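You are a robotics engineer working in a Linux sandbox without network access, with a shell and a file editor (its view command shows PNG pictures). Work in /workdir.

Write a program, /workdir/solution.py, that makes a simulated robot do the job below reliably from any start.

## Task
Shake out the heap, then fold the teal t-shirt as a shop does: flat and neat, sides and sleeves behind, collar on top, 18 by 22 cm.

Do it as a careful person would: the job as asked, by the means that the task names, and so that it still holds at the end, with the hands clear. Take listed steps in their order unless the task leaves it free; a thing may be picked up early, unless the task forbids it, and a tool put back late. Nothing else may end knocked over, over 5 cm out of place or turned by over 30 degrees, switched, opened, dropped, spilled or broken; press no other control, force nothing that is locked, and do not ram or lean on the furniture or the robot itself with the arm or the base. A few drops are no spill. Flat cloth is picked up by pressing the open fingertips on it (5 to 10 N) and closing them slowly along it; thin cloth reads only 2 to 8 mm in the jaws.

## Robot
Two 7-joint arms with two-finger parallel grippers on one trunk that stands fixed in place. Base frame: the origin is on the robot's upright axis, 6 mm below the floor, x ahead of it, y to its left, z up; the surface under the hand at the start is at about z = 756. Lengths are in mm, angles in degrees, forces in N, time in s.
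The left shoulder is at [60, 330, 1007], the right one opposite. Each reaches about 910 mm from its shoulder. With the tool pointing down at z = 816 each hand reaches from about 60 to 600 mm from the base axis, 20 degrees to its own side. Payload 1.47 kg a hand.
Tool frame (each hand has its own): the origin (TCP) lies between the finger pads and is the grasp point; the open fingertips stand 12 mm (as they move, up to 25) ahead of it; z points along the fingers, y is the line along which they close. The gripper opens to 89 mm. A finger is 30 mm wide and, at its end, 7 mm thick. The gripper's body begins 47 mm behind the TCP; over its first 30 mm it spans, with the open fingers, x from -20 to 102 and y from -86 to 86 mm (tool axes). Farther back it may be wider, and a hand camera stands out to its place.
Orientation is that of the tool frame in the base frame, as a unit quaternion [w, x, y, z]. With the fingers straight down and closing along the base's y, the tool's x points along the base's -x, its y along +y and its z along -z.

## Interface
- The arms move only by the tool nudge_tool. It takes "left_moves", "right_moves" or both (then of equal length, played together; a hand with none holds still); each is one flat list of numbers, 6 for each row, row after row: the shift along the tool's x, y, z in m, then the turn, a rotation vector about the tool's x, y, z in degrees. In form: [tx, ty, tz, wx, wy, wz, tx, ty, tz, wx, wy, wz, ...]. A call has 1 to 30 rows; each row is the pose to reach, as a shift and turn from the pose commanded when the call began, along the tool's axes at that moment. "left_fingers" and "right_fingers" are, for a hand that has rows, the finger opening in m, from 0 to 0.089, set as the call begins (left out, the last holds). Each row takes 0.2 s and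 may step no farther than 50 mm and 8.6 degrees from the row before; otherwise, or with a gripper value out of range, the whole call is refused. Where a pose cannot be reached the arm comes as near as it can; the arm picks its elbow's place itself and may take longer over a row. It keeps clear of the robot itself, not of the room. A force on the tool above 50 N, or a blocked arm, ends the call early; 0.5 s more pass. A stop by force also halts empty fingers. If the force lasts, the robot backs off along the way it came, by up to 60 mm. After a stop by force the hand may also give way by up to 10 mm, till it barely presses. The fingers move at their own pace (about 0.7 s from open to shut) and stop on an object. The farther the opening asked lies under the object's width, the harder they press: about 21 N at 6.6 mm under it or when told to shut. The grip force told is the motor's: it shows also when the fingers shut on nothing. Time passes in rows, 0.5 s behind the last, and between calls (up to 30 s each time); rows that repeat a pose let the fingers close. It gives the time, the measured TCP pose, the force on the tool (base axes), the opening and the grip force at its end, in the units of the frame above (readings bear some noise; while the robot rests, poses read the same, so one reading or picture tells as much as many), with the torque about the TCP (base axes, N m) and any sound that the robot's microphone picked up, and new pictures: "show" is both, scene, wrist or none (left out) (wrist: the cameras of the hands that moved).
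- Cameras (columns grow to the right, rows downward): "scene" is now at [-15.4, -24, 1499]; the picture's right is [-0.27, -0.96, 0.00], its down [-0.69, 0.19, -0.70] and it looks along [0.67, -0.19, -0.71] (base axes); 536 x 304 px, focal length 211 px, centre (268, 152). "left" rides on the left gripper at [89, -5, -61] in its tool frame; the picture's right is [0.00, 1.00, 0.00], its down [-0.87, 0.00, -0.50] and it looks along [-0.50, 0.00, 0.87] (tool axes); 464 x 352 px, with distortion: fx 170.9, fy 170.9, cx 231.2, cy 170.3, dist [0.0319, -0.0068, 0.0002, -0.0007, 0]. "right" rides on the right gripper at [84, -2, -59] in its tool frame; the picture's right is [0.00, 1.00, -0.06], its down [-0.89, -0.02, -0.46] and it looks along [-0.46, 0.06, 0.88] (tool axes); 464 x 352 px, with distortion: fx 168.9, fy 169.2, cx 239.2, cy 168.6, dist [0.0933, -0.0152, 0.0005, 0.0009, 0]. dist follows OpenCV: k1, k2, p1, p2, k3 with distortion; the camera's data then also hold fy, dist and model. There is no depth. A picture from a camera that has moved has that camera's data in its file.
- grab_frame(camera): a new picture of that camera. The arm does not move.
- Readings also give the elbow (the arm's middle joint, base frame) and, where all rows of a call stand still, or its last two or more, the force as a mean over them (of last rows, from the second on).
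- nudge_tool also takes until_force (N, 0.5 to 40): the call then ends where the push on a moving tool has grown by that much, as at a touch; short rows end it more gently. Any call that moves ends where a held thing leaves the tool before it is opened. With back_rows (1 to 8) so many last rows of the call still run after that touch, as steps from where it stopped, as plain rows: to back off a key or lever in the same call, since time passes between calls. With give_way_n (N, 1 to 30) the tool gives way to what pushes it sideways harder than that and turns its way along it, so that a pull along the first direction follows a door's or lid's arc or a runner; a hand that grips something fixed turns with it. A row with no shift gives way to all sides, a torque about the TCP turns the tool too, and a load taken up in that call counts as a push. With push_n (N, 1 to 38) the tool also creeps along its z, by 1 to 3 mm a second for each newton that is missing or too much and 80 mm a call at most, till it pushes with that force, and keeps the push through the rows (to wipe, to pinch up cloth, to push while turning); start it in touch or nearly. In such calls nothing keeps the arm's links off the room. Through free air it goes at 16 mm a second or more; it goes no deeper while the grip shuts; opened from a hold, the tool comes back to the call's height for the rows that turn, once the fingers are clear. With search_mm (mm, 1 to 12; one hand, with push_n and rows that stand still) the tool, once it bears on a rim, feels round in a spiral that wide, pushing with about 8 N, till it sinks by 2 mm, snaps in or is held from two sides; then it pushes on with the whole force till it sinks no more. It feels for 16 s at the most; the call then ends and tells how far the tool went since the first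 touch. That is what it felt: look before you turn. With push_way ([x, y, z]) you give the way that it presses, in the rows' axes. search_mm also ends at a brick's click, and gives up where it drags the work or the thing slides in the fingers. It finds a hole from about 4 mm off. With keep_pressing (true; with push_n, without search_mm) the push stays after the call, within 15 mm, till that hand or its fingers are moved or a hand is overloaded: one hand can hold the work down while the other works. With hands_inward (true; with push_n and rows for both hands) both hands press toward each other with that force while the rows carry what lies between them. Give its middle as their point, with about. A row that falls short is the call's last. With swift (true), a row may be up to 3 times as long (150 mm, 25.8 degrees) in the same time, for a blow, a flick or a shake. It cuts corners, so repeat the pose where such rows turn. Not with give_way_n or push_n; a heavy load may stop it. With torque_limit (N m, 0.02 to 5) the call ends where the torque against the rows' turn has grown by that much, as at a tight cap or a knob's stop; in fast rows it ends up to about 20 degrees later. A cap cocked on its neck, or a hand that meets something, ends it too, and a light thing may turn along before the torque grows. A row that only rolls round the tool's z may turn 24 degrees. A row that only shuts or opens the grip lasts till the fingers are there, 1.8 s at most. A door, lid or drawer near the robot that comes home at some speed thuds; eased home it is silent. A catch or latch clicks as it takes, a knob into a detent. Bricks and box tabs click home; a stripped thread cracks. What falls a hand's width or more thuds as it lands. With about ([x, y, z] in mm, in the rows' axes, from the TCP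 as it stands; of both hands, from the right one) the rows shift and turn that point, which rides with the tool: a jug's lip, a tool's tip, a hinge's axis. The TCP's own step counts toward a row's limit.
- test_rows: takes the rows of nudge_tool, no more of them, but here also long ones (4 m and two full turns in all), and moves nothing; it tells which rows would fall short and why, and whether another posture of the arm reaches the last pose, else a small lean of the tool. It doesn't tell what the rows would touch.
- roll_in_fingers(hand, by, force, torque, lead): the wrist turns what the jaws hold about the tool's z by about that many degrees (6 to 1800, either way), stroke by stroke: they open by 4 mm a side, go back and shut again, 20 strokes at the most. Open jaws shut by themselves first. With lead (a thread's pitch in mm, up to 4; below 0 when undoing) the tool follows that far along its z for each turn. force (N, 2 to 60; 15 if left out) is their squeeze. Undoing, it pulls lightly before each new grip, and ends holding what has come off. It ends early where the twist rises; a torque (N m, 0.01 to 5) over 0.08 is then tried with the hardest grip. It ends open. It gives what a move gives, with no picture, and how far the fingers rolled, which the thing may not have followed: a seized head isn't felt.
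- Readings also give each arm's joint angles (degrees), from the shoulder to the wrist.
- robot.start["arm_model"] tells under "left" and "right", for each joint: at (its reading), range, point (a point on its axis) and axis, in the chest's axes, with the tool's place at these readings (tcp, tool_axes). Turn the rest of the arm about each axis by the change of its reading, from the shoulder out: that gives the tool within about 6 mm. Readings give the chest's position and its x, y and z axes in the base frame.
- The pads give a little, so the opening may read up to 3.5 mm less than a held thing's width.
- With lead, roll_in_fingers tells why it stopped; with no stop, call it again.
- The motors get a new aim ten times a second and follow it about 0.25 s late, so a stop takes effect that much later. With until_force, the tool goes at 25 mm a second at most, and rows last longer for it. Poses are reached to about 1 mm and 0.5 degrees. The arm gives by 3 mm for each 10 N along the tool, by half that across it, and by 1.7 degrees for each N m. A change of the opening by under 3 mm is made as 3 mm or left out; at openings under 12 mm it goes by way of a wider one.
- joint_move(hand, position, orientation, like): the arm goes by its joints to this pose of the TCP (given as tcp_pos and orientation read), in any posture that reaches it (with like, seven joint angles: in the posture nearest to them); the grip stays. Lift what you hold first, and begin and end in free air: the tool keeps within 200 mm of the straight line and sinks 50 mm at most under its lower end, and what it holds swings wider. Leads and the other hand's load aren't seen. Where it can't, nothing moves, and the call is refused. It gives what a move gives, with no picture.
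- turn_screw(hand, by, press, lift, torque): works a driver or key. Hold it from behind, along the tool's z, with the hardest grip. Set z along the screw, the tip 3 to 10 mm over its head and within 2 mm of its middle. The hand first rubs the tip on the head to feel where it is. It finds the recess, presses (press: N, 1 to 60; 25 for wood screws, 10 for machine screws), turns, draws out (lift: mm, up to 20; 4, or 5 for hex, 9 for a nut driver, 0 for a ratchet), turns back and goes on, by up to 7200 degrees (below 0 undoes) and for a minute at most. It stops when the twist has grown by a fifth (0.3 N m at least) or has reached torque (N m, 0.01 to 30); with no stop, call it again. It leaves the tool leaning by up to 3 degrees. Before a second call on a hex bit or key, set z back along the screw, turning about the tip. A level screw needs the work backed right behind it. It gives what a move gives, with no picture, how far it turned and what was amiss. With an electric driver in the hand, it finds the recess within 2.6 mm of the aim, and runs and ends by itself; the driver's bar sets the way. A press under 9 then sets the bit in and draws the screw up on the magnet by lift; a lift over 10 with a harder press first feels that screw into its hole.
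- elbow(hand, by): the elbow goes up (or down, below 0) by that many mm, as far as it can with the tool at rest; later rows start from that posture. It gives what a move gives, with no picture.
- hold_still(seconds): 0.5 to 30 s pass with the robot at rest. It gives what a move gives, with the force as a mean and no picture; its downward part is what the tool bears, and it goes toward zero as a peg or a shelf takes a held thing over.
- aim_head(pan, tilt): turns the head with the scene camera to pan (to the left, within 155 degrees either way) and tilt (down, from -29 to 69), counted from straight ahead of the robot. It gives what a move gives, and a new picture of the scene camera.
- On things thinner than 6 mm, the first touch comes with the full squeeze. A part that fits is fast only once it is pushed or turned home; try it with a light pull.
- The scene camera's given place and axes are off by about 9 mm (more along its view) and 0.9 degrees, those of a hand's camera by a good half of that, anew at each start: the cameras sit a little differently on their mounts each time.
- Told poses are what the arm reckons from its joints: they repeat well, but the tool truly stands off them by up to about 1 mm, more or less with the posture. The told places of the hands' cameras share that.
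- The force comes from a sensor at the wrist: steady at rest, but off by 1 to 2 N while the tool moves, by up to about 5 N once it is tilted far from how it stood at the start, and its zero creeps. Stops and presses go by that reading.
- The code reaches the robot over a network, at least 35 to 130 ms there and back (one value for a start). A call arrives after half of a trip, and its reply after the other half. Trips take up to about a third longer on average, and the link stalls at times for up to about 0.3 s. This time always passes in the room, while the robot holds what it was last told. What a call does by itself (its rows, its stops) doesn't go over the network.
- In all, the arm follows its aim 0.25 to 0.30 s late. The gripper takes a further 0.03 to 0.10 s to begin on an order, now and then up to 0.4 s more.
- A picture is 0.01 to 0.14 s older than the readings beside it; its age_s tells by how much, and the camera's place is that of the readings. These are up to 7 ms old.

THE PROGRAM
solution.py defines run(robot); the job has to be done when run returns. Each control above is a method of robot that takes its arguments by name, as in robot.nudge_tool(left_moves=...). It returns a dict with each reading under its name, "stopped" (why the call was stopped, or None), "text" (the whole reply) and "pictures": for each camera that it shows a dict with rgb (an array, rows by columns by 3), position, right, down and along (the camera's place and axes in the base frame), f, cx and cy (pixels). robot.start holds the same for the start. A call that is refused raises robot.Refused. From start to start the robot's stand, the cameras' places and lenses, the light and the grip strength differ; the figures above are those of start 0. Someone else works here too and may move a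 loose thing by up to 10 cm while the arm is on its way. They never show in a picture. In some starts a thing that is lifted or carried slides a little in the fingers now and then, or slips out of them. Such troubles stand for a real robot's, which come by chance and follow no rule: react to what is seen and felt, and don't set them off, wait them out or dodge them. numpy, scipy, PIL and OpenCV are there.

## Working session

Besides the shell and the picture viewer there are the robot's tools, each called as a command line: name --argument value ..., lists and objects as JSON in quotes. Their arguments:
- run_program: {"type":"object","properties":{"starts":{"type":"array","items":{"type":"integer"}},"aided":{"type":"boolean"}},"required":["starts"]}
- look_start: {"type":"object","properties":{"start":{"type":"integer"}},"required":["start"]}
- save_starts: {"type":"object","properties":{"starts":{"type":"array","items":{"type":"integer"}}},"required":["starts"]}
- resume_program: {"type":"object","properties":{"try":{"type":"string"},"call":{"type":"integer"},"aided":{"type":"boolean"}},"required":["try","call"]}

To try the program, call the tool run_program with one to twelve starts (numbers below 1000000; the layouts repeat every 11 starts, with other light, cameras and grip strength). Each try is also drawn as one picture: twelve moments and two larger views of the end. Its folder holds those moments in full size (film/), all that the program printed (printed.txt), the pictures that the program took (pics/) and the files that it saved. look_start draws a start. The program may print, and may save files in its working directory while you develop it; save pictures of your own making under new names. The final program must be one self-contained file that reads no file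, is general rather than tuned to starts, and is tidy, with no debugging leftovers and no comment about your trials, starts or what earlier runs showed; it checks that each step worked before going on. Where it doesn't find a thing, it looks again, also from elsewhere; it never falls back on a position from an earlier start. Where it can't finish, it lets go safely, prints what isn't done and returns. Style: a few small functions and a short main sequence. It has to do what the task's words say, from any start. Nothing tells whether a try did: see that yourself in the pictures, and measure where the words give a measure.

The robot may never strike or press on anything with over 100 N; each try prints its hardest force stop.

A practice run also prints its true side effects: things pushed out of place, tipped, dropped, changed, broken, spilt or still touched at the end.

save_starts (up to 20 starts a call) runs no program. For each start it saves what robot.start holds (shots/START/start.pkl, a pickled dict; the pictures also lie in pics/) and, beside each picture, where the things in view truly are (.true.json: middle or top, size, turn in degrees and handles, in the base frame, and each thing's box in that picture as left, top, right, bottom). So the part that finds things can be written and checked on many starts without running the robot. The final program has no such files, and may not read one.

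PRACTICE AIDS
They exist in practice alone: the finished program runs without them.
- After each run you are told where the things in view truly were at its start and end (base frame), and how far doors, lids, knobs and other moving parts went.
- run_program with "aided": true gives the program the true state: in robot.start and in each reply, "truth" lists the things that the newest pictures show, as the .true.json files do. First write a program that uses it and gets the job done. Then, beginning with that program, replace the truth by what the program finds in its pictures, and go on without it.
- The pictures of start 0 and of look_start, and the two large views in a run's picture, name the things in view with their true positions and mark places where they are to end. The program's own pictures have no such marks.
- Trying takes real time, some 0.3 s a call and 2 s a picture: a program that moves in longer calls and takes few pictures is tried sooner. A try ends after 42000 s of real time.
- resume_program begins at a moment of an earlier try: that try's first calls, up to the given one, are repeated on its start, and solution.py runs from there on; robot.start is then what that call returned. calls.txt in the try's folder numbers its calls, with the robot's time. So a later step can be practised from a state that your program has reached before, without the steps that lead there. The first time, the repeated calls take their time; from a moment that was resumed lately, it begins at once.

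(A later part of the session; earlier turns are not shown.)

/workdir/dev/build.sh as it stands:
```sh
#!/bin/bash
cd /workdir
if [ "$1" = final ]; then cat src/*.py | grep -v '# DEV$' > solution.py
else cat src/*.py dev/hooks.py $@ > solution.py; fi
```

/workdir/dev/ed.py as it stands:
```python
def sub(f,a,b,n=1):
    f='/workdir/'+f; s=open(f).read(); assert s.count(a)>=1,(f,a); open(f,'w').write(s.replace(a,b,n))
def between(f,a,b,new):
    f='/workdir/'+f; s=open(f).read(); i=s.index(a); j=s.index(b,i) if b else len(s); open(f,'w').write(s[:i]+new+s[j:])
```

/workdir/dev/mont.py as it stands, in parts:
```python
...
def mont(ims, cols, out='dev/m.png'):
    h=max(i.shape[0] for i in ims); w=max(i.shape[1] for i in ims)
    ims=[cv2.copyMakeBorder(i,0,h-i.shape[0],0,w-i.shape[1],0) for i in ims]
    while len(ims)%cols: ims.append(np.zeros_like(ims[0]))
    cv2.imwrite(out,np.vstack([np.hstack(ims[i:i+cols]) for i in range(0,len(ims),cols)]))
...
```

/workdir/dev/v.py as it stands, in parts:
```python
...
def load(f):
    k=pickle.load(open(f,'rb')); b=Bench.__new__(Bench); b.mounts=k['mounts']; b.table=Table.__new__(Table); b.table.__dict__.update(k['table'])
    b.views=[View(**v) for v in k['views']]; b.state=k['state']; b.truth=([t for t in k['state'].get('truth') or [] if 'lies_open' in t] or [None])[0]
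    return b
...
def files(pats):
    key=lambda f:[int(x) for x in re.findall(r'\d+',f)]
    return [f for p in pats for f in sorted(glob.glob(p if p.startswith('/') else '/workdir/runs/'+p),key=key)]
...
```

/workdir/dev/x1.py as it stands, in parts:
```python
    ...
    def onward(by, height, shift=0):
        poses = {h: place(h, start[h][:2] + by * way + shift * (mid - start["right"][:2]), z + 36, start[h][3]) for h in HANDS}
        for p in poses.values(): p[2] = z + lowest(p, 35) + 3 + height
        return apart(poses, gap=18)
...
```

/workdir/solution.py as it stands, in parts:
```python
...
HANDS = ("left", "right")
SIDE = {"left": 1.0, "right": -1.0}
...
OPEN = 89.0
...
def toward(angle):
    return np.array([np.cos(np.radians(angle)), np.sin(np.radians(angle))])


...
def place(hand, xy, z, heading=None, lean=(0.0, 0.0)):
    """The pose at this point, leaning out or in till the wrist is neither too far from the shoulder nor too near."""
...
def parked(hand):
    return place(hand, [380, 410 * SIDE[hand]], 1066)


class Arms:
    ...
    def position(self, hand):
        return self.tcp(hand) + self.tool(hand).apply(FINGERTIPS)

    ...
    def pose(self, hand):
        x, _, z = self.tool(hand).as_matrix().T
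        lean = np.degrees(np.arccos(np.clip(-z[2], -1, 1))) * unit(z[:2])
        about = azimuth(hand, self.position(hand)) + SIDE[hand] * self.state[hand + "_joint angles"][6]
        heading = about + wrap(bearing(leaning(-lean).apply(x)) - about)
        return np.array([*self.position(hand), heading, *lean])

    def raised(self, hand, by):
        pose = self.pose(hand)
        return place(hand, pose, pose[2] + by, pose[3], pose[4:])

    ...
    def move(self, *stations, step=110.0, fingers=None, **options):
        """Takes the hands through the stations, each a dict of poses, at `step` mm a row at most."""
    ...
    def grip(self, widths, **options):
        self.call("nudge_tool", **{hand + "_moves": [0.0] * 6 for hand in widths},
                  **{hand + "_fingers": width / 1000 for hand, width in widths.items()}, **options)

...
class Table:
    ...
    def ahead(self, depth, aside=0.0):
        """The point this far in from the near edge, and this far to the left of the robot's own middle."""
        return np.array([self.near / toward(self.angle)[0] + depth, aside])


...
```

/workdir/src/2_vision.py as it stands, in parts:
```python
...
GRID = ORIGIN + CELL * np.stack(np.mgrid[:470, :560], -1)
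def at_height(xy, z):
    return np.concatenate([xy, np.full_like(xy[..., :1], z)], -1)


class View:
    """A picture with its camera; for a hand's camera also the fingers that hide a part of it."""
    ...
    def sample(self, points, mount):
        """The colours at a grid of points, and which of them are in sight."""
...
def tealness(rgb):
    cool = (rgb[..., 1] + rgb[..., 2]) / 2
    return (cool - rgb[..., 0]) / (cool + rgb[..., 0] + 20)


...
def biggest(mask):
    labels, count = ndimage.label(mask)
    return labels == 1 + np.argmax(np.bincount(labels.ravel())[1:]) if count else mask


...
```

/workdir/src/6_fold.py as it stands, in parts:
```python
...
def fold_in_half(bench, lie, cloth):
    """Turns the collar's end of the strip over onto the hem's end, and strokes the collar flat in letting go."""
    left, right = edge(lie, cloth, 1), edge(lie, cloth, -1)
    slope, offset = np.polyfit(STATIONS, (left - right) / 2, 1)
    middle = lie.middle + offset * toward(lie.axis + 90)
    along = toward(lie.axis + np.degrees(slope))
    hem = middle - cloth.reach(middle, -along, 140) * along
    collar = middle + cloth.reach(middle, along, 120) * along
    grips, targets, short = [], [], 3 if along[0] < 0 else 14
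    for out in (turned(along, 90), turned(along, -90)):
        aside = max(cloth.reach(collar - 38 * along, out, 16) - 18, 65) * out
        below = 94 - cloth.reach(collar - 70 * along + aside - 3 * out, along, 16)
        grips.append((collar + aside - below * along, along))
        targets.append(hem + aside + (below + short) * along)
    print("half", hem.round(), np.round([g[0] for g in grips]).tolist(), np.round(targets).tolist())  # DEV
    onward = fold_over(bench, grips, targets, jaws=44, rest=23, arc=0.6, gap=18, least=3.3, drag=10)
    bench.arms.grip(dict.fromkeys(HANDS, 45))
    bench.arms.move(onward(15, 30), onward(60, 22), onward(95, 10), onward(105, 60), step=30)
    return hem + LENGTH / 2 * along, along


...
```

```bash
cd /workdir && cat src/5_spread.py; cat dev/hooks.py; cat dev/sum.py dev/hw.py dev/near.py dev/mont.py
```

```text
# ---------------------------------------------------------------- shaking out and spreading

MIRROR = np.array([1.0, -1.0])
DIAGONAL = np.linalg.norm(SLEEVE_TIP - HEM_CORNER * MIRROR)
SHOULDER_GRIPS = np.array([[130, 174], [141, 157], [153, 138], [171, 100]], float)
PRINT_SHOWS = 180.0


def best_corner(cloth, merit):
    """The spot of the cloth's rim that has most merit, sharp corners counting extra."""
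    rim = cloth.rim(200)
    return rim[np.argmax(merit(rim) + 80 * np.array([cloth.corner(point)[1] for point in rim]))]


def pinch_corner(bench, hand, rough, merit, meanwhile=None):
    """Looks closely from above a corner that is roughly known, and pinches its very tip."""
    arms, z = bench.arms, bench.table.z
    heading = azimuth(hand, rough)
    arms.move(meanwhile or {}, {hand: place(hand, rough - 50 * toward(heading), z + 206, heading)}, fingers={hand: OPEN})
    view = arms.view(hand)
    keep(bench, "close", [view])  # DEV
    cloth = bench.cloth_in([view], 6)
    if not cloth or cloth.outside(rough) > 50:
        raise Failed("the corner isn't where it was seen")
    tip = best_corner(cloth, lambda rim: merit(rim) - 5 * np.maximum(np.linalg.norm(rim - rough, axis=1) - 45, 0))
    way, _ = cloth.corner(tip)
    spot = tip - 15 * way
    if bench.table.margin(spot) < 25:
        raise Failed("the corner is too near the table's edge")
    bench.pinch(hand, bench.touching(hand, spot, jaw_headings(hand, spot, turned(way, 90))[0], 50), 50, way)


def pick_up(bench, cloth):
    """Takes the cloth by a sharp corner that is easy to reach and wasn't taken lately; tells with which hand."""
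    centre, lately = cloth.points.mean(0), bench.picked[-2:]

    def merit(rim):
        reach = np.min([np.linalg.norm(rim - SHOULDER[hand][:2], axis=1) for hand in HANDS], axis=0)
        return (0.2 * np.linalg.norm(rim - centre, axis=1) - np.maximum(reach - 680, 0)
                - 3 * np.maximum(60 - bench.table.margin(rim), 0)
                - sum(60 * np.exp(-(np.linalg.norm(rim - spot, axis=1) / 120) ** 2) for spot in lately))

    rough = best_corner(cloth, merit)
    bench.picked.append(rough)
    hand = "left" if rough[1] > 0 else "right"
    pinch_corner(bench, hand, rough, merit, {OTHER[hand]: parked(OTHER[hand])})
    return hand


def shake_and_lay(bench, hand):
    """Lets the cloth hang from one hand, shakes it, and draws it out lengthwise across the table."""
    arms, table, side, other = bench.arms, bench.table, SIDE[hand], OTHER[hand]
    top = place(hand, table.spot(305, -55 * side), table.z + 620)
    top = leaned_out(hand, top, 65 - np.linalg.norm(top[4:]))
    arms.move({h: arms.raised(h, max(0, table.z + 176 - arms.position(h)[2])) for h in HANDS}, {other: parked(other), hand: top})
    low = top - [0, 0, 125, 0, 0, 0]
    arms.move(*[{hand: pose} for pose in (low, top, top, low, top, top)], step=130)
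    arms.check_hold(hand)
    arms.move({hand: place(hand, table.spot(303, -204 * side), table.z + 537)},
              {hand: place(hand, table.spot(250, 300 * side), table.z + 26, -side * 60)}, step=90)
    say(bench, "laid")  # DEV
    arms.check_hold(hand)


def find_tail(bench, hand):
    """The end of the laid cloth that lies farthest from the hand which holds it, and the merit that chose it."""
    held = bench.arms.position(hand)[:2]
    view = bench.arms.view("scene")
    keep(bench, "laid", [view])  # DEV
    cloth = bench.cloth_in([view], 8)
    if not cloth:
        raise Failed("the laid cloth isn't to be seen")

    def merit(rim):
        return np.linalg.norm(rim - held, axis=1)

    return best_corner(cloth, merit), merit


def between_hands(bench, span, headings):
    """Gives a function for poses in which both hands hold an edge of this length across the table."""
    def station(depth, height):
        poses = {}
        for hand in HANDS:
            poses[hand] = place(hand, bench.table.ahead(depth, SIDE[hand] * span / 2), bench.table.z + height, headings[hand])
            poses[hand][2] = max(poses[hand][2], bench.table.z + lowest(poses[hand], 40) + 8)
        return apart(poses)
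    return station


def hang_between(bench, drop, slack=90.0):
    """Lifts the cloth with both hands and draws it taut between them."""
    arms = bench.arms
    line = (arms.position("left") - arms.position("right"))[:2]
    turn = wrap(90 - bearing(line))
    headings = {hand: np.clip(arms.pose(hand)[3] + turn, -120 - 15 * SIDE[hand], 120 - 15 * SIDE[hand]) for hand in HANDS}
    span = np.linalg.norm(line)
    arms.move(apart({hand: arms.raised(hand, 150) for hand in HANDS}),
              between_hands(bench, span - 25, headings)(290, drop + 36))
    arms.move(between_hands(bench, span + slack, headings)(290, drop + 36), step=45, until_force=2.5)
    arms.check_hold(*HANDS)
    span = np.linalg.norm(arms.position("left") - arms.position("right"))
    say(bench, "taut %d" % span)  # DEV
    return span, between_hands(bench, span - 8, headings)


def lay_down(bench, station, drop, start, end):
    """Sweeps the hanging cloth down onto the table, from one distance to its near edge to another."""
    bench.arms.move(station(start, drop + 21), station(end - np.sign(end - start) * 30, 46), station(end, 0), step=90)
    say(bench, "down")  # DEV
    bench.arms.check_hold(*HANDS)


def lay_diagonal(bench, station):
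    """Lays the shirt down doubled along its diagonal, and once more the other way if its print shows."""
    lay_down(bench, station, 330, 470, 110)
    view = bench.arms.view("scene")
    keep(bench, "diag", [view])  # DEV
    cloth = bench.cloth_in([view], 8)
    print("diag print", cloth and cloth.print_area)  # DEV
    if cloth and cloth.print_area > PRINT_SHOWS:
        bench.arms.move(station(90, 276), station(50, 351), step=90)
        lay_down(bench, station, 330, 50, 410)
    bench.let_go(*HANDS)


def shake_out(bench, cloth):
    """Passes the cloth from hand to hand by its lowest corner till its diagonal is held; lays it down so."""
    arms, hand = bench.arms, pick_up(bench, cloth)
    for turn in range(5):
        shake_and_lay(bench, hand)
        tail, merit = find_tail(bench, hand)
        if merit(tail[None])[0] < 0.75 * DIAGONAL:
            bench.let_go(hand)
            arms.move({hand: arms.raised(hand, 110)})
            pinch_corner(bench, OTHER[hand], tail, merit, {hand: parked(hand)})
        else:
            pinch_corner(bench, OTHER[hand], tail, merit)
            span, station = hang_between(bench, 330)
            if span > 0.905 * DIAGONAL or turn >= 3:
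                return lay_diagonal(bench, station)
            bench.let_go(hand)
        hand = OTHER[hand]
    raise Failed("the shirt doesn't hang open")


def free_shoulders(lie, cloth):
    """The points of the pattern at which both shoulders can be gripped, with their spots; None if one is covered."""
    found = []
    for mirror in (1, MIRROR):
        spots = ((point, lie.locate(cloth, point)) for point in SHOULDER_GRIPS * mirror)
        found.append(next(((point, spot) for point, spot in spots if spot is not None), None))
    return found if all(found) else None


def spread_by_shoulders(bench, lie, shoulders):
    """Lifts the shirt by its shoulders, shakes it, and draws it out on the table collar first."""
    points, spots = map(np.array, zip(*shoulders))
    ways = [unit(lie.on_table(point + [0.85, 0.53 * np.sign(point[1])]) - lie.on_table(point)) for point in points]
    bench.pinch_two(list(zip(spots, ways)), 40)
    drop = points[:, 0].mean() - HEM_CORNER[0]
    _, station = hang_between(bench, drop, slack=30)
    low, high = station(290, drop + 6), station(290, drop + 106)
    bench.arms.move(high, high, low, high, high, low, high, high, step=130)
    if ways[0][0] + ways[1][0] < 0:
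        lay_down(bench, station, drop, 540, 490 - drop)
    else:
        lay_down(bench, station, drop, 20, 65 + drop)
    bench.let_go(*HANDS)


def body_is_flat(lie, cloth, tolerance):
    """Whether the outline is that of the pattern, sleeves aside, and in the pattern's proportions."""
    def slenderness(points):
        return np.sum(np.abs(points[:, 1]) < 120) / max(1, np.sum(np.abs(points[:, 0] + 110) < 45))

    print("  slender", round(slenderness(lie.in_pattern(cloth.points)) / slenderness(PATTERN.points), 3))  # DEV
    return (lie.error < 3.5 and lie.worst < 16
            and abs(slenderness(lie.in_pattern(cloth.points)) / slenderness(PATTERN.points) - 1) < tolerance)


def sleeve_fault(lie, cloth):
    return cloth.outside(lie.on_table(PATTERN_RIM[near_sleeve(PATTERN_RIM)])).max()


def spread(bench):
    """Brings the shirt to lie flat on its face, and tells how it lies."""
    tries_by_shoulders = 0
    for _ in range(8):
        cloth = bench.survey()
        flat = refined(cloth, fit_lie(cloth, FLAT).values, sleeves=0)
        face_down = cloth.print_area < PRINT_SHOWS
        lie = flat if flat.error < 6 else fit_lie(cloth, ONE_CREASE)
        print("fit", *["%.1f %.1f size %.3f axis %.0f crease %.0f %.0f |" % (l.error, l.worst, l.size, l.axis, l.crease_at, bearing(l.normal)) for l in (flat, lie)], "print", cloth.print_area, "sleeve", round(sleeve_fault(flat, cloth)))  # DEV
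        leeway = 1.8 if tries_by_shoulders == 2 else 1.0
        if face_down and body_is_flat(flat, cloth, 0.03 * leeway) and sleeve_fault(flat, cloth) < 22 * leeway:
            return flat, cloth
        shoulders = face_down and tries_by_shoulders < 2 and lie.error < 10 and free_shoulders(lie, cloth)
        if shoulders:
            spread_by_shoulders(bench, lie, shoulders)
            tries_by_shoulders += 1
        else:
            shake_out(bench, cloth)
            tries_by_shoulders = 0
    raise Failed("the shirt could not be spread flat")


def put_down(bench):
    """Lowers whatever still hangs from the hands onto the middle of the table, and lets go."""
    arms, table = bench.arms, bench.table
    held = {hand: arms.pose(hand) for hand in HANDS if arms.holds(hand)}
    if any(pose[2] > table.z + 90 for pose in held.values()):
        shift = table.ahead(290) - np.mean([pose[:2] for pose in held.values()], axis=0)
        over = {hand: place(hand, pose[:2] + shift, pose[2], pose[3]) for hand, pose in held.items()}
        with suppress(Failed):
            arms.move({hand: parked(hand) for hand in HANDS if hand not in held}, over,
                      {hand: place(hand, pose, table.z + 80, pose[3]) for hand, pose in over.items()})
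    with suppress(Failed):
        bench.let_go(*HANDS)


import pickle, sys, time
_LOG = open("log.txt", "w", buffering=1); _T0 = time.time(); _N = [0]
def print(*a):
    _LOG.write(" ".join(str(x) for x in a) + "\n")
def say(bench, tag):
    a = bench.arms; s = a.state
    print(f"{tag:9s} t {s['clock']} r {time.time()-_T0:.0f}", *[f"| {h[0]} {a.pose(h).round().astype(int).tolist()} w {s[h+'_width']} F {s[h+'_wrist_force']}" for h in HANDS])
def keep(bench, tag, views):
    _N[0] += 1
    if tag is None:
        fr = sys._getframe(2)
        tag = {"spread": "survey", "inspect": "half", "experiment": "half"}.get(fr.f_code.co_name) or ("side2" if "second" in fr.f_locals else "side1")
    s = {k: v for k, v in bench.arms.state.items() if k != "pictures"}
    print(f"KEEP {_N[0]:02d}_{tag} t {s['clock']}", [(t["lies_open"], t["top_z"]) for t in s.get("truth") or [] if "lies_open" in t])
    pickle.dump(dict(views=[v.__dict__ for v in views], mounts=bench.mounts, table=bench.table.__dict__, state=s), open(f"k{_N[0]:02d}_{tag}.pkl", "wb"))
def note_call(a):
    for h in HANDS:
        if a.state[h + "_elbow"][2] < 900: print("ELBOW", a.state["clock"], h, a.state[h + "_elbow"])
    if a.state.get("stopped") and "as much as was asked" not in a.state["stopped"]:
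        print("STOPPED", a.state["clock"], a.state["stopped"])
    for line in a.state["text"].split("\n"):
        if line and ":" not in line[:24] and "joints allow" not in line and "as much as was asked" not in line:
            print("   >>", a.state["clock"], line[:220])
def note_path(a, paths):
    n = max(map(len, paths.values()))
    c = [clearance({h: paths[h][i] if h in paths else a.pose(h) for h in HANDS}) for i in range(n)]
    if min(c) < 10:
        i = int(np.argmin(c)); print("TIGHT", a.state["clock"], round(min(c)), i, n, [(paths[h][i] if h in paths else a.pose(h)).round().tolist() for h in HANDS])
def note_end(a, paths, options):
    for h in paths:
        e = a.pose(h) - paths[h][-1]
        if "until_force" not in options and (np.linalg.norm(e[:3]) > 9 or np.linalg.norm(e[3:]) > 4):
            print("SHORT", a.state["clock"], h, e.round(), paths[h][-1].round(), a.state[h + "_joint angles"])
import sys,re,glob
run=sys.argv[1]; sel=sys.argv[2:]
for d in sorted(glob.glob(f'/workdir/runs/{run}_start*'),key=lambda d:int(d.split('start')[1])):
    n=d.split('start')[1]
    if sel and n not in sel: continue
    out=[]
    for l in open(d+'/log.txt'):
        w=l.split()
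        if not w: continue
        if w[0]=='KEEP':
            if not re.search('close|hanging|placed|diag|_w|near|laid|side',w[1]):
                o=re.search(r'\[\((\S+),',l); out.append(f"{w[1].replace('_survey','')}@{float(w[3]):.0f}({o.group(1) if o else ''})")
        elif w[0]=='pinched': pass
        elif w[0]=='taut': out.append('T'+w[1])
        elif w[0]=='down': out.append('D')
        elif w[0]=='folded': out.append('FOLD')
        elif w[0] in('Trying','Not','A'): out.append('!'+l.strip().split(':',1)[1].strip()[:48]+'!')
        elif w[0] in('TIGHT','SHORT','STOPPED'): out.append(w[0][:2]+':'+w[2][:1 if w[0]=='SHORT' else 14])
        elif w[0] in('END','UNTANGLE'): out.append(l.strip() if w[0]=='END' else 'U')
        elif w[0]=='end': out.append('END '+re.sub(r'np.float64|array','',l[4:].strip())[:70])
    print(n+':',' '.join(o for i,o in enumerate(out) if i==0 or o not in out[max(0,i-2):i] or o[0]!='S')[:3000])
import sys,re,glob
for run in sys.argv[1:]:
  for d in sorted(glob.glob(f'/workdir/runs/{run}_start*'),key=lambda d:int(d.split('start')[1])):
    L=open(d+'/log.txt').read()
    for m in re.finditer(r'^half \[ *(\d+).*?^END[^\n]*',L,re.S|re.M):
        t=m[0]; far=int(m[1])<500
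        P=[re.findall(r' w (\S+)',l) for l in t.split('\n') if l.startswith('pinched')]; F=[re.findall(r' w (\S+)',l) for l in t.split('\n') if l.startswith('folded')]
        o=1 if far else -1
        print(d[-10:].replace('_start',' '),'far ' if far else 'near',*P[-1][::o],'>',*F[0][::o],'miss' if 'MISSED' in t else '',re.sub(r'END|fill|print|fault.*','',t.split('\n')[-1]))
"""usage: near.py COLS globs -> raw close views, cropped round the cloth"""
import sys; sys.path.insert(0,'/workdir/dev')
from v import *
T=[]
for f in files(sys.argv[2:]):
    b=load(f); c=np.array(b.truth['centre'][:2]) if b.truth else b.cloth_in(b.views).points.mean(0); s=1.0
    X,Y=np.meshgrid(np.arange(c[0]+140,c[0]-140,-s),np.arange(c[1]+130,c[1]-130,-s),indexing='ij')
    for v in (b.views[:1] if c[0]>500 else load(re.sub(r"k(\d+)_near",lambda m:"k%02d_half"%(int(m[1])-1),f)).views[:1]):
        rgb,seen=v.sample(at_height(np.stack([X,Y],-1),b.table.z+22),b.mounts[v.hand])
        m=np.median(rgb[tealness(rgb)>0.15],axis=0); im=np.clip(128+(rgb/m.mean()*110-110)*1.5,0,255).astype(np.uint8)[...,::-1].copy()
        cv2.putText(im,f.split('runs/')[1][:12]+(' h%d'%(b.truth['top_z']-b.table.z) if b.truth else ''),(3,14),0,0.5,(0,255,255)); T.append(im)
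mont(T,int(sys.argv[1]),'/workdir/dev/m.png')
import cv2, numpy as np, sys, glob
def mont(ims, cols, out='dev/m.png'):
    h=max(i.shape[0] for i in ims); w=max(i.shape[1] for i in ims)
    ims=[cv2.copyMakeBorder(i,0,h-i.shape[0],0,w-i.shape[1],0) for i in ims]
    while len(ims)%cols: ims.append(np.zeros_like(ims[0]))
    cv2.imwrite(out,np.vstack([np.hstack(ims[i:i+cols]) for i in range(0,len(ims),cols)]))
if __name__=='__main__':
    cols=int(sys.argv[1]); ims=[]
    for f in sys.argv[2:]:
        im=cv2.imread(f); cv2.putText(im,f.replace('runs/','').replace('/pics',''),(3,12),0,0.4,(0,255,255)); ims.append(im)
    mont(ims,cols)
```

```bash
cd /workdir && cp -r src dev/old/src_023 && PYTHONPATH=dev python - <<'E'
from ed import *
f='src/6_fold.py'
sub(f,"""    bench.arms.grip(dict.fromkeys(HANDS, 45))
    bench.arms.move(onward(15, 30), onward(60, 22), onward(95, 10), onward(105, 60), step=30)
""","""    bench.arms.grip(dict.fromkeys(HANDS, 70))
    bench.arms.move(onward(10, 21), onward(28, 25), onward(72, 17), onward(107, 5), onward(117, 55), step=30)
""")
sub(f,"""    grips, targets, short = [], [], 3 if along[0] < 0 else 14
""","""    allowance = 3 if along[0] < 0 else 14
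    grips, targets = [], []
""")
sub(f,"(below + short) * along","(below + allowance) * along")
E
dev/build.sh && timeout 500 python dev/mock.py 1 0 | tail -5; tail -5 log.txt; dev/build.sh final; awk 'length>120{print FILENAME": "FNR": "length}' solution.py; grep -n "keep(\|say(\|note_\|DEV\|open(" solution.py; python -m pyflakes solution.py; wc solution.py
```

```text
UNTANGLE right [87.0, -47.8, -45.6, 119.1, -32.1, 97.2, 56.5701874086499]
KEEP 12_half t 114.7 []
END 218 x 178 fill 1.00 print 5060 h 35 fault 0.13
Folded to 178 by 218 mm, 35 mm high, filling 100% of that rectangle

solution.py: 437: 122
solution.py: 453: 121
solution.py: 635: 121
solution.py: 666: 129
solution.py: 746: 121
solution.py: 781: 129
solution.py: 809: 126
solution.py: 820: 122
 1082  6313 52089 solution.pytail: cannot open 'log.txt' for reading: No such file or directory
python3.13: No module named pyflakes
```

```bash
cd /workdir && ls runs/023_start16 runs/023_start16/pics | head -80; cat dev/v.py; cat dev/mock.py | head -80; df -h . | tail -1
```

```text
runs/023_start16:
calls.txt
film
film.png
k01_survey.pkl
k02_close.pkl
k03_laid.pkl
k04_close.pkl
k05_diag.pkl
k06_survey.pkl
k07_survey.pkl
k08_side1.pkl
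k09_side2.pkl
k10_w0.pkl
k11_w2.pkl
k12_half.pkl
k13_near.pkl
log.txt
pics
printed.txt
solution.py

runs/023_start16/pics:
000_left.json
000_left.png
000_right.json
000_right.png
000_scene.json
000_scene.png
002_left.json
002_left.png
003_right.json
003_right.png
005_left.json
005_left.png
006_right.json
006_right.png
010_scene.json
010_scene.png
012_left.json
012_left.png
013_right.json
013_right.png
015_right.json
015_right.png
023_scene.json
023_scene.png
025_left.json
025_left.png
034_scene.json
034_scene.png
041_left.json
041_left.png
042_right.json
042_right.png
057_left.json
057_left.png
058_right.json
058_right.png
070_left.json
070_left.png
071_right.json
071_right.png
083_left.json
083_left.png
084_right.json
084_right.png
090_left.json
090_left.png
091_right.json
091_right.png
095_left.json
095_left.png
096_right.json
096_right.png
099_left.json
099_left.png
100_right.json
100_right.png
105_left.json
"""usage: v.py COLS [-s scale] [-b x0,x1,y0,y1] [-raw] [-i viewindex] pkl-globs...  -> dev/m.png (top views, far = up)"""
import sys, pickle, glob, re, numpy as np, cv2
sys.path.insert(0,'/workdir/dev')
from mont import mont
exec(''.join(l for f in sorted(glob.glob('/workdir/src/*.py')) for l in open(f) if not l.rstrip().endswith('# DEV')))
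def load(f):
    k=pickle.load(open(f,'rb')); b=Bench.__new__(Bench); b.mounts=k['mounts']; b.table=Table.__new__(Table); b.table.__dict__.update(k['table'])
    b.views=[View(**v) for v in k['views']]; b.state=k['state']; b.truth=([t for t in k['state'].get('truth') or [] if 'lies_open' in t] or [None])[0]
    return b
def top(b,box,s,idx=None,h=4):
    X,Y=np.meshgrid(np.arange(box[1],box[0],-s),np.arange(box[3],box[2],-s),indexing='ij'); P=at_height(np.stack([X,Y],-1),b.table.z+h)
    acc=0; w=1e-9
    for v in (b.views if idx is None else [b.views[idx]]):
        rgb,seen=v.sample(P,b.mounts[v.hand]); d=np.linalg.norm(P-v.picture['position'],axis=-1); ww=seen*(1000/d)**12
        acc=acc+rgb*ww[...,None]; w=w+ww[...,None]*1.0
    return np.ascontiguousarray(np.clip(acc/w,0,255).astype(np.uint8)[:,:,::-1])
def pxf(box,s): return lambda p:(int(round((box[3]-p[1])/s)),int(round((box[1]-p[0])/s)))
def label(f): return re.sub(r'.*runs/(\d+)_start','\\1 s',f).replace('.pkl','').replace('/',' ')
def tile(f,box=(180,800,-380,380),s=2.0,idx=None,raw=False):
    b=load(f)
    if raw: im=np.ascontiguousarray(b.views[idx or 0].picture['rgb'][:,:,::-1])
    else:
        im=top(b,box,s,idx); px=pxf(box,s)
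        if b.truth:
            for n,c in zip('hHsSn',b.truth['own_corners']+[b.truth['neck']]):
                cv2.circle(im,px(c),2,(0,0,255),-1); cv2.putText(im,n,px(c),0,0.5,(0,0,255))
    cv2.putText(im,label(f),(3,14),0,0.5,(0,255,255))
    return im
def files(pats):
    key=lambda f:[int(x) for x in re.findall(r'\d+',f)]
    return [f for p in pats for f in sorted(glob.glob(p if p.startswith('/') else '/workdir/runs/'+p),key=key)]
if __name__=='__main__':
    a=sys.argv[1:]; cols=int(a.pop(0)); kw={}
    while a[0].startswith('-'):
        o=a.pop(0)
        if o=='-s': kw['s']=float(a.pop(0))
        if o=='-b': kw['box']=[float(x) for x in a.pop(0).split(',')]
        if o=='-i': kw['idx']=int(a.pop(0))
        if o=='-raw': kw['raw']=True
    mont([tile(f,**kw) for f in files(a)],cols,'/workdir/dev/m.png')
"""Kinematic dry run: scripted cloth shapes rendered into the cameras."""
import sys, os, pickle, copy, numpy as np, cv2
from scipy.spatial.transform import Rotation as Ro
os.makedirs('/tmp/mock',exist_ok=True); os.chdir('/tmp/mock')
G={}; exec(open('/workdir/solution.py').read(),G)
start=int(sys.argv[1]); face=int(sys.argv[2])
class Robot:
    class Refused(Exception): pass
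    def __init__(s):
        s.start=pickle.load(open(f'/workdir/shots/{start}/start.pkl','rb')); s.st=copy.deepcopy(s.start); s.shape=None; s.white=None
        s.mount={}
        for h in G['HANDS']:
            p=s.start['pictures'][h]; R=s.R(h).as_matrix(); s.mount[h]={k:R.T@(p[k]-(np.array(s.st[h+'_tcp_pos']) if k=='position' else 0)) for k in ('position','right','down','along')}
    def R(s,h): return Ro.from_quat(np.roll(s.st[h+'_orientation'],-1))
    def nudge_tool(s,**k):
        s.st=dict(s.st); s.st['stopped']=None; s.st['text']=''; n=0
        for h in G['HANDS']:
            if h+'_moves' not in k: assert h+'_fingers' not in k; continue
            rows=np.array(k[h+'_moves']).reshape(-1,6); assert 1<=len(rows)<=30 and n in (0,len(rows)); n=len(rows); m=3 if k.get('swift') else 1
            prev=np.zeros(6)
            for r in rows:
                assert np.linalg.norm(r[:3]-prev[:3])<=0.05*m,r-prev
                assert np.degrees((Ro.from_rotvec(prev[3:],degrees=True).inv()*Ro.from_rotvec(r[3:],degrees=True)).magnitude())<=8.6*m,(r,prev)
                prev=r
            R=s.R(h); p=np.array(s.st[h+'_tcp_pos']); d=R.apply(r[:3]*1000)
            if k.get('until_force'):
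                s.st['stopped']='as much as was asked'; d=d*0.3
                if d[2]<-5: d[2]=768-p[2]
            old=G['bearing'](G['leaning'](-lean(R)).apply(R.apply([1,0,0])))-G['azimuth'](h,p)
            j=list(s.st[h+'_joint angles'])
            for r in rows:
                R2=R*Ro.from_rotvec(r[3:],degrees=True); new=G['bearing'](G['leaning'](-lean(R2)).apply(R2.apply([1,0,0])))-G['azimuth'](h,p+R.apply(r[:3]*1000))
                j[6]+=G['SIDE'][h]*G['wrap'](new-old); old=new
                if abs(j[6])>160: print('J7',h,j[6],s.st['clock'])
            s.st[h+'_joint angles']=j
            s.st[h+'_tcp_pos']=list(p+d); s.st[h+'_orientation']=list(np.roll(R2.as_quat(),1))
            if h+'_fingers' in k: s.st[h+'_width']=max(k[h+'_fingers']*1000,4)
        s.st['clock']=round(s.st['clock']+0.6+0.2*n+(1.7 if k.get('push_n') else 0),1)
        return s.st
    def joint_move(s,**k): print('JOINT MOVE',k['hand']); return s.st
    def aim_head(s,**k): return s.st
    def hold_still(s,**k): return s.st
    def grab_frame(s,camera):
        p=dict(s.start['pictures'][camera]); p['dist']=None
        if camera!='scene':
            R=s.R(camera).as_matrix()
            for k,v in s.mount[camera].items(): p[k]=R@v+(np.array(s.st[camera+'_tcp_pos']) if k=='position' else 0)
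        H,W=p['rgb'].shape[:2]; v,u=np.mgrid[:H,:W]
        d=p['along']+((u-p['cx'])/p['f'])[...,None]*p['right']+((v-p['cy'])/p.get('fy',p['f']))[...,None]*p['down']
        xy=(p['position']+d*((758-p['position'][2])/np.minimum(d[...,2:],-1e-3)))[...,:2]
        im=np.full((H,W,3),(60,55,50),np.uint8); im[(np.abs(xy[...,1])<400)&(np.abs(xy[...,0]-580)<350)]=(170,130,90)
        im[s.shape(xy)]=(70,140,145)
        if s.white is not None: im[s.white(xy)]=(220,220,220)
        p['rgb']=im; return dict(s.st,pictures={camera:p})
def lean(R):
    z=R.apply([0,0,1]); return np.degrees(np.arccos(np.clip(-z[2],-1,1)))*G['unit'](z[:2])
r=Robot()
blob=lambda c,a,b:(lambda xy:np.abs(xy[...,0]-c[0])/a+np.abs(xy[...,1]-c[1])/b<1)
def lie(*p):
    l=G['Lie'](*p); return lambda xy:l.outside(l.in_pattern(xy))<0
r.shape=blob((600,-220),110,100)
def after(name,fn):
    f=G[name]
    def g(*a,**k):
        out=f(*a,**k); fn(*a); return out
    G[name]=g
cnt=dict(lay=0,down=0,fold=0); ax=180 if face else 0; tw=G['toward'](ax); tn=G['toward'](ax+90)
def laid(b,h,*a):
    cnt['lay']+=1; p=b.arms.position(h); L=300 if cnt['lay']==1 else 500; r.shape=blob((p[0],p[1]-G['SIDE'][h]*L/2),90,L/2)
def down(*a):
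    cnt['down']+=1; r.shape=(lie(560,-20,218,1,66,138) if face else lie(420,-20,-38,1,66,222)) if cnt['down']==1 else lie(510,0,ax,1)
def folded(*a):
    cnt['fold']+=1
    strip=lambda lo,hi:(lambda xy:(np.abs((xy-[510,0])@tn)<90)&((xy-[510,0])@tw>lo)&((xy-[510,0])@tw<hi))
    r.shape=[lie(510,0,ax,1,90,90),strip(-215,210),strip(-215,5)][min(cnt['fold'],3)-1]
    if cnt['fold']==3: r.white=blob(np.array([510,0])-tw*90,50,50)
after('shake_and_lay',laid); after('lay_down',down); after('fold_over',folded)
G['Bench'].thickness=lambda s,c:35
G['run'](r)
print(open('log.txt').read())
/dev/vda        252G  5.9G   76G   8% /
```

```bash
cd /workdir && for n in 437 453 635 666 746 781 809 820; do sed -n ${n}p solution.py; done
```

```text
        return ndimage.map_coordinates(self.field, cells.reshape(2, -1), order=1, mode="nearest").reshape(cells.shape[1:])
        """The direction in which the cloth points at this spot of its rim, and how sharply (0: straight, 1: a spike)."""
        """How high the cloth stands, going by the heights at which views from far and near agree; in doubt the lower."""
            arms.move(*stations, {hand: place(hand, bite, bite[2] + 35, bite[3], bite[4:])}, {hand: bite}, fingers={hand: width})
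    arms.move(meanwhile or {}, {hand: place(hand, rough - 50 * toward(heading), z + 206, heading)}, fingers={hand: OPEN})
    arms.move({h: arms.raised(h, max(0, table.z + 176 - arms.position(h)[2])) for h in HANDS}, {other: parked(other), hand: top})
            poses[hand] = place(hand, bench.table.ahead(depth, SIDE[hand] * span / 2), bench.table.z + height, headings[hand])
    headings = {hand: np.clip(arms.pose(hand)[3] + turn, -120 - 15 * SIDE[hand], 120 - 15 * SIDE[hand]) for hand in HANDS}
```

```bash
cd /workdir && PYTHONPATH=dev python - <<'E'
from ed import *
sub('src/3_shape.py',"""        return ndimage.map_coordinates(self.field, cells.reshape(2, -1), order=1, mode="nearest").reshape(cells.shape[1:])
""","""        distances = ndimage.map_coordinates(self.field, cells.reshape(2, -1), order=1, mode="nearest")
        return distances.reshape(cells.shape[1:])
""")
sub('src/3_shape.py','"""The direction in which the cloth points at this spot of its rim, and how sharply (0: straight, 1: a spike)."""','"""Which way the cloth points at this spot of its rim, and how sharply (0: straight, 1: a spike)."""')
sub('src/4_bench.py','"""How high the cloth stands, going by the heights at which views from far and near agree; in doubt the lower."""','"""How high the cloth stands, by the heights at which views from far and near agree; in doubt the lower."""')
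sub('src/4_bench.py',"""            arms.move(*stations, {hand: place(hand, bite, bite[2] + 35, bite[3], bite[4:])}, {hand: bite}, fingers={hand: width})
""","""            above = place(hand, bite, bite[2] + 35, bite[3], bite[4:])
            arms.move(*stations, {hand: above}, {hand: bite}, fingers={hand: width})
""")
sub('src/5_spread.py',"""    arms.move(meanwhile or {}, {hand: place(hand, rough - 50 * toward(heading), z + 206, heading)}, fingers={hand: OPEN})
""","""    lookout = place(hand, rough - 50 * toward(heading), z + 206, heading)
    arms.move(meanwhile or {}, {hand: lookout}, fingers={hand: OPEN})
""")
sub('src/5_spread.py',"""    arms.move({h: arms.raised(h, max(0, table.z + 176 - arms.position(h)[2])) for h in HANDS}, {other: parked(other), hand: top})
""","""    arms.move({h: arms.raised(h, max(0, table.z + 176 - arms.position(h)[2])) for h in HANDS},
              {other: parked(other), hand: top})
""")
sub('src/5_spread.py',"""            poses[hand] = place(hand, bench.table.ahead(depth, SIDE[hand] * span / 2), bench.table.z + height, headings[hand])
""","""            xy = bench.table.ahead(depth, SIDE[hand] * span / 2)
            poses[hand] = place(hand, xy, bench.table.z + height, headings[hand])
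""")
sub('src/5_spread.py',"""    headings = {hand: np.clip(arms.pose(hand)[3] + turn, -120 - 15 * SIDE[hand], 120 - 15 * SIDE[hand]) for hand in HANDS}
""","""    headings = {hand: np.clip(arms.pose(hand)[3] + turn, -120 - 15 * SIDE[hand], 120 - 15 * SIDE[hand])
                for hand in HANDS}
""")
E
dev/build.sh && for f in 0 1; do timeout 250 python dev/mock.py 1 $f | tail -3; done; dev/build.sh final; awk 'length>120{print FILENAME": "FNR": "length}' solution.py; python -c "import ast;ast.parse(open('solution.py').read())"; cp solution.py dev/old/final_v11.py; md5sum solution.py
```

```text
END 218 x 178 fill 1.00 print 5060 h 35 fault 0.13
Folded to 178 by 218 mm, 35 mm high, filling 100% of that rectangle

END 220 x 179 fill 0.99 print 5060 h 35 fault 0.09
Folded to 179 by 220 mm, 35 mm high, filling 99% of that rectangle

e362142ae0aa95b823afc3a9e2663ad4  solution.py
```

run_program --starts '[57,58,59,60,61,62,63,64,65,77,88,99]'

```text
start 57: the program ran to its end; ended at 138 s after 84 calls; force stops 0; side effects: none; picture: runs/024_start57/film.png
truly, at the start (base frame, mm): teal t-shirt middle [616.0, -117.0, 785.0], its own corners (two of the hem, then the upper outer ends) [[536.0, -133.0, 753.0], [606.0, -112.0, 753.0], [673.0, -211.0, 753.0], [550.0, -49.0, 753.0]], the middle of its top edge [703.0, -129.0, 755.0], 20% lying open
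truly, at the end (base frame, mm): teal t-shirt middle [610.0, -5.0, 766.0], its own corners (two of the hem, then the upper outer ends) [[705.0, -3.0, 768.0], [703.0, -33.0, 765.0], [626.0, 39.0, 772.0], [612.0, -40.0, 768.0]], the middle of its top edge [688.0, -4.0, 787.0], 24% lying open
Folded to 176 by 208 mm, 32 mm high, filling 94% of that rectangle

start 58: the program ran to its end; ended at 148 s after 84 calls; force stops 0; side effects: none; picture: runs/024_start58/film.png
truly, at the start (base frame, mm): teal t-shirt middle [616.0, -201.0, 790.0], its own corners (two of the hem, then the upper outer ends) [[535.0, -198.0, 758.0], [607.0, -194.0, 758.0], [650.0, -306.0, 758.0], [568.0, -119.0, 758.0]], the middle of its top edge [698.0, -233.0, 760.0], 20% lying open
truly, at the end (base frame, mm): teal t-shirt middle [661.0, 1.0, 771.0], its own corners (two of the hem, then the upper outer ends) [[762.0, 20.0, 770.0], [749.0, -17.0, 772.0], [665.0, 33.0, 774.0], [647.0, -35.0, 765.0]], the middle of its top edge [768.0, 9.0, 766.0], 24% lying open
Folded to 172 by 212 mm, 38 mm high, filling 94% of that rectangle

start 59: the program ran to its end; ended at 161 s after 95 calls; force stops 0; side effects: none; picture: runs/024_start59/film.png
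truly, at the start (base frame, mm): teal t-shirt middle [600.0, -184.0, 792.0], its own corners (two of the hem, then the upper outer ends) [[519.0, -192.0, 760.0], [590.0, -179.0, 760.0], [646.0, -284.0, 760.0], [542.0, -109.0, 760.0]], the middle of its top edge [685.0, -206.0, 762.0], 20% lying open
truly, at the end (base frame, mm): teal t-shirt middle [610.0, -2.0, 772.0], its own corners (two of the hem, then the upper outer ends) [[706.0, 14.0, 769.0], [703.0, -33.0, 769.0], [626.0, 55.0, 771.0], [612.0, -35.0, 774.0]], the middle of its top edge [721.0, 3.0, 770.0], 25% lying open
Folded to 178 by 214 mm, 36 mm high, filling 95% of that rectangle

start 60: the program ran to its end; ended at 166 s after 96 calls; force stops 0; side effects: none; picture: runs/024_start60/film.png
truly, at the start (base frame, mm): teal t-shirt middle [609.0, -190.0, 780.0], its own corners (two of the hem, then the upper outer ends) [[690.0, -179.0, 748.0], [619.0, -195.0, 748.0], [559.0, -92.0, 748.0], [670.0, -263.0, 748.0]], the middle of its top edge [523.0, -172.0, 750.0], 20% lying open
truly, at the end (base frame, mm): teal t-shirt middle [627.0, 3.0, 760.0], its own corners (two of the hem, then the upper outer ends) [[717.0, -7.0, 757.0], [715.0, -24.0, 762.0], [638.0, 38.0, 760.0], [636.0, -63.0, 763.0]], the middle of its top edge [735.0, 4.0, 753.0], 24% lying open
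Folded to 176 by 214 mm, 36 mm high, filling 94% of that rectangle

start 61: the program ran to its end; ended at 157 s after 85 calls; force stops 0; side effects: none; picture: runs/024_start61/film.png
truly, at the start (base frame, mm): teal t-shirt middle [602.0, -182.0, 780.0], its own corners (two of the hem, then the upper outer ends) [[682.0, -170.0, 748.0], [612.0, -187.0, 748.0], [551.0, -84.0, 748.0], [663.0, -254.0, 748.0]], the middle of its top edge [516.0, -164.0, 750.0], 20% lying open
truly, at the end (base frame, mm): teal t-shirt middle [631.0, -10.0, 760.0], its own corners (two of the hem, then the upper outer ends) [[712.0, 5.0, 764.0], [705.0, -44.0, 756.0], [637.0, 32.0, 761.0], [651.0, -58.0, 755.0]], the middle of its top edge [744.0, -13.0, 749.0], 26% lying open
Folded to 182 by 224 mm, 36 mm high, filling 91% of that rectangle

start 62: the program ran to its end; ended at 239 s after 141 calls; force stops 0; side effects: none; picture: runs/024_start62/film.png
truly, at the start (base frame, mm): teal t-shirt middle [602.0, -129.0, 782.0], its own corners (two of the hem, then the upper outer ends) [[523.0, -144.0, 751.0], [592.0, -125.0, 751.0], [658.0, -225.0, 750.0], [539.0, -60.0, 750.0]], the middle of its top edge [690.0, -143.0, 752.0], 20% lying open
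truly, at the end (base frame, mm): teal t-shirt middle [615.0, -6.0, 763.0], its own corners (two of the hem, then the upper outer ends) [[707.0, 14.0, 758.0], [711.0, -20.0, 763.0], [636.0, 27.0, 765.0], [613.0, -56.0, 758.0]], the middle of its top edge [722.0, -12.0, 751.0], 25% lying open
Folded to 177 by 217 mm, 38 mm high, filling 94% of that rectangle

start 63: the program ran to its end; ended at 149 s after 92 calls; force stops 0; side effects: none; picture: runs/024_start63/film.png
truly, at the start (base frame, mm): teal t-shirt middle [572.0, -233.0, 788.0], its own corners (two of the hem, then the upper outer ends) [[653.0, -230.0, 756.0], [581.0, -239.0, 756.0], [532.0, -130.0, 756.0], [624.0, -311.0, 756.0]], the middle of its top edge [488.0, -205.0, 758.0], 20% lying open
truly, at the end (base frame, mm): teal t-shirt middle [608.0, 6.0, 769.0], its own corners (two of the hem, then the upper outer ends) [[699.0, 46.0, 770.0], [680.0, -23.0, 765.0], [621.0, 28.0, 776.0], [618.0, -25.0, 768.0]], the middle of its top edge [725.0, 10.0, 757.0], 26% lying open
Folded to 178 by 228 mm, 39 mm high, filling 92% of that rectangle

start 64: the program ran to its end; ended at 174 s after 102 calls; force stops 0; side effects: none; picture: runs/024_start64/film.png
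truly, at the start (base frame, mm): teal t-shirt middle [561.0, -248.0, 780.0], its own corners (two of the hem, then the upper outer ends) [[642.0, -248.0, 748.0], [570.0, -255.0, 748.0], [524.0, -144.0, 748.0], [611.0, -328.0, 748.0]], the middle of its top edge [478.0, -218.0, 750.0], 20% lying open
truly, at the end (base frame, mm): teal t-shirt middle [621.0, -25.0, 761.0], its own corners (two of the hem, then the upper outer ends) [[707.0, -25.0, 762.0], [695.0, -52.0, 756.0], [633.0, 7.0, 759.0], [625.0, -48.0, 752.0]], the middle of its top edge [732.0, -16.0, 748.0], 25% lying open
Folded to 176 by 224 mm, 38 mm high, filling 93% of that rectangle

start 65: the simulator could not run this start; take another

start 77: the program ran to its end; ended at 148 s after 94 calls; force stops 0; side effects: none; picture: runs/024_start77/film.png
truly, at the start (base frame, mm): teal t-shirt middle [614.0, -243.0, 793.0], its own corners (two of the hem, then the upper outer ends) [[540.0, -202.0, 757.0], [579.0, -228.0, 758.0], [669.0, -261.0, 757.0], [576.0, -170.0, 757.0]], the middle of its top edge [630.0, -207.0, 757.0], 17% lying open
truly, at the end (base frame, mm): teal t-shirt middle [422.0, 0.0, 769.0], its own corners (two of the hem, then the upper outer ends) [[342.0, -19.0, 762.0], [338.0, 35.0, 769.0], [396.0, -44.0, 770.0], [397.0, 46.0, 768.0]], the middle of its top edge [310.0, 11.0, 774.0], 26% lying open
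Folded to 182 by 233 mm, 39 mm high, filling 90% of that rectangle

start 88: the simulator could not run this start; take another

start 99: the program ran to its end; ended at 175 s after 100 calls; force stops 0; side effects: none; picture: runs/024_start99/film.png
truly, at the start (base frame, mm): teal t-shirt middle [615.0, -243.0, 793.0], its own corners (two of the hem, then the upper outer ends) [[541.0, -202.0, 757.0], [579.0, -228.0, 758.0], [669.0, -261.0, 757.0], [576.0, -170.0, 757.0]], the middle of its top edge [630.0, -207.0, 757.0], 17% lying open
truly, at the end (base frame, mm): teal t-shirt middle [436.0, 6.0, 768.0], its own corners (two of the hem, then the upper outer ends) [[345.0, -15.0, 765.0], [338.0, 37.0, 771.0], [419.0, -25.0, 772.0], [427.0, 58.0, 764.0]], the middle of its top edge [337.0, 20.0, 761.0], 25% lying open
Folded to 185 by 218 mm, 30 mm high, filling 92% of that rectangle
```

```bash
cd /workdir; cat runs/024_start57/pics/$(ls runs/024_start57/pics | grep left.json | tail -1); ls runs/024_start57/pics | tail -8; ls runs/024_start57/film; ls runs/024_start65 runs/024_start88 2>&1 | head -20
cat > dev/fin.py <<'E'
"""usage: fin.py COLS RUN [starts] -> last far (or near with -n) hand views of final-build runs, warped to top view"""
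import sys,json; sys.path.insert(0,'/workdir/dev')
from v import *
a=sys.argv[1:]; near='-n' in a; a=[x for x in a if x!='-n']
T=[]
for d in files([a[1]+'_start*']):
    if a[2:] and d.split('start')[1] not in a[2:]: continue
    js=sorted(glob.glob(d+'/pics/*_left.json'))
    if len(js)<6: continue
    def view(j):
        p=json.load(open(j)); p={k:(np.array(v,float) if isinstance(v,list) else v) for k,v in p.items()}
        p['rgb']=cv2.imread(j[:-4]+'png')[...,::-1]; return View(p)
    far=view(js[-2]); rgb,seen=far.sample(at_height(GRID,775.),np.zeros(6))
    c=GRID[biggest(ndimage.binary_fill_holes(seen&(tealness(rgb)>0.14)&(GRID[...,0]<850)&(np.abs(GRID[...,1])<300)))].mean(0)
    v=view(js[-1]) if near and c[0]>500 else far
    X,Y=np.meshgrid(np.arange(c[0]+150,c[0]-150,-0.85),np.arange(c[1]+130,c[1]-130,-0.85),indexing='ij')
    rgb,seen=v.sample(at_height(np.stack([X,Y],-1),775.),np.zeros(6))
    m=np.median(rgb[tealness(rgb)>0.15],axis=0); im=np.clip(128+(rgb/m.mean()*110-110)*1.5,0,255).astype(np.uint8)[...,::-1].copy()
    cv2.putText(im,d.split('runs/')[1],(3,14),0,0.5,(0,255,255)); T.append(im)
mont(T,int(a[0]),'/workdir/dev/m.png')
E
python dev/fin.py 5 024 -n
```

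```text
{"position": [671.7, 147.0, 1104.1], "right": [0.0115, -0.9992, 0.0374], "down": [-0.9855, -0.005, 0.1693], "along": [-0.1689, -0.0388, -0.9848], "f": 185.7, "cx": 225.1, "cy": 170.0, "fy": 185.2, "dist": [0.0951, -0.0384, -0.0005, -0.0007, 0], "model": "radial", "age_s": 0.079}097_left.json
097_left.png
098_right.json
098_right.png
101_left.json
101_left.png
102_right.json
102_right.png
00_0s.png
01_9s.png
02_21s.png
03_34s.png
04_42s.png
05_55s.png
06_68s.png
07_83s.png
08_95s.png
09_115s.png
10_130s.png
11_138s.png
runs/024_start65:
pics
printed.txt
solution.py

runs/024_start88:
pics
printed.txt
solution.py
```

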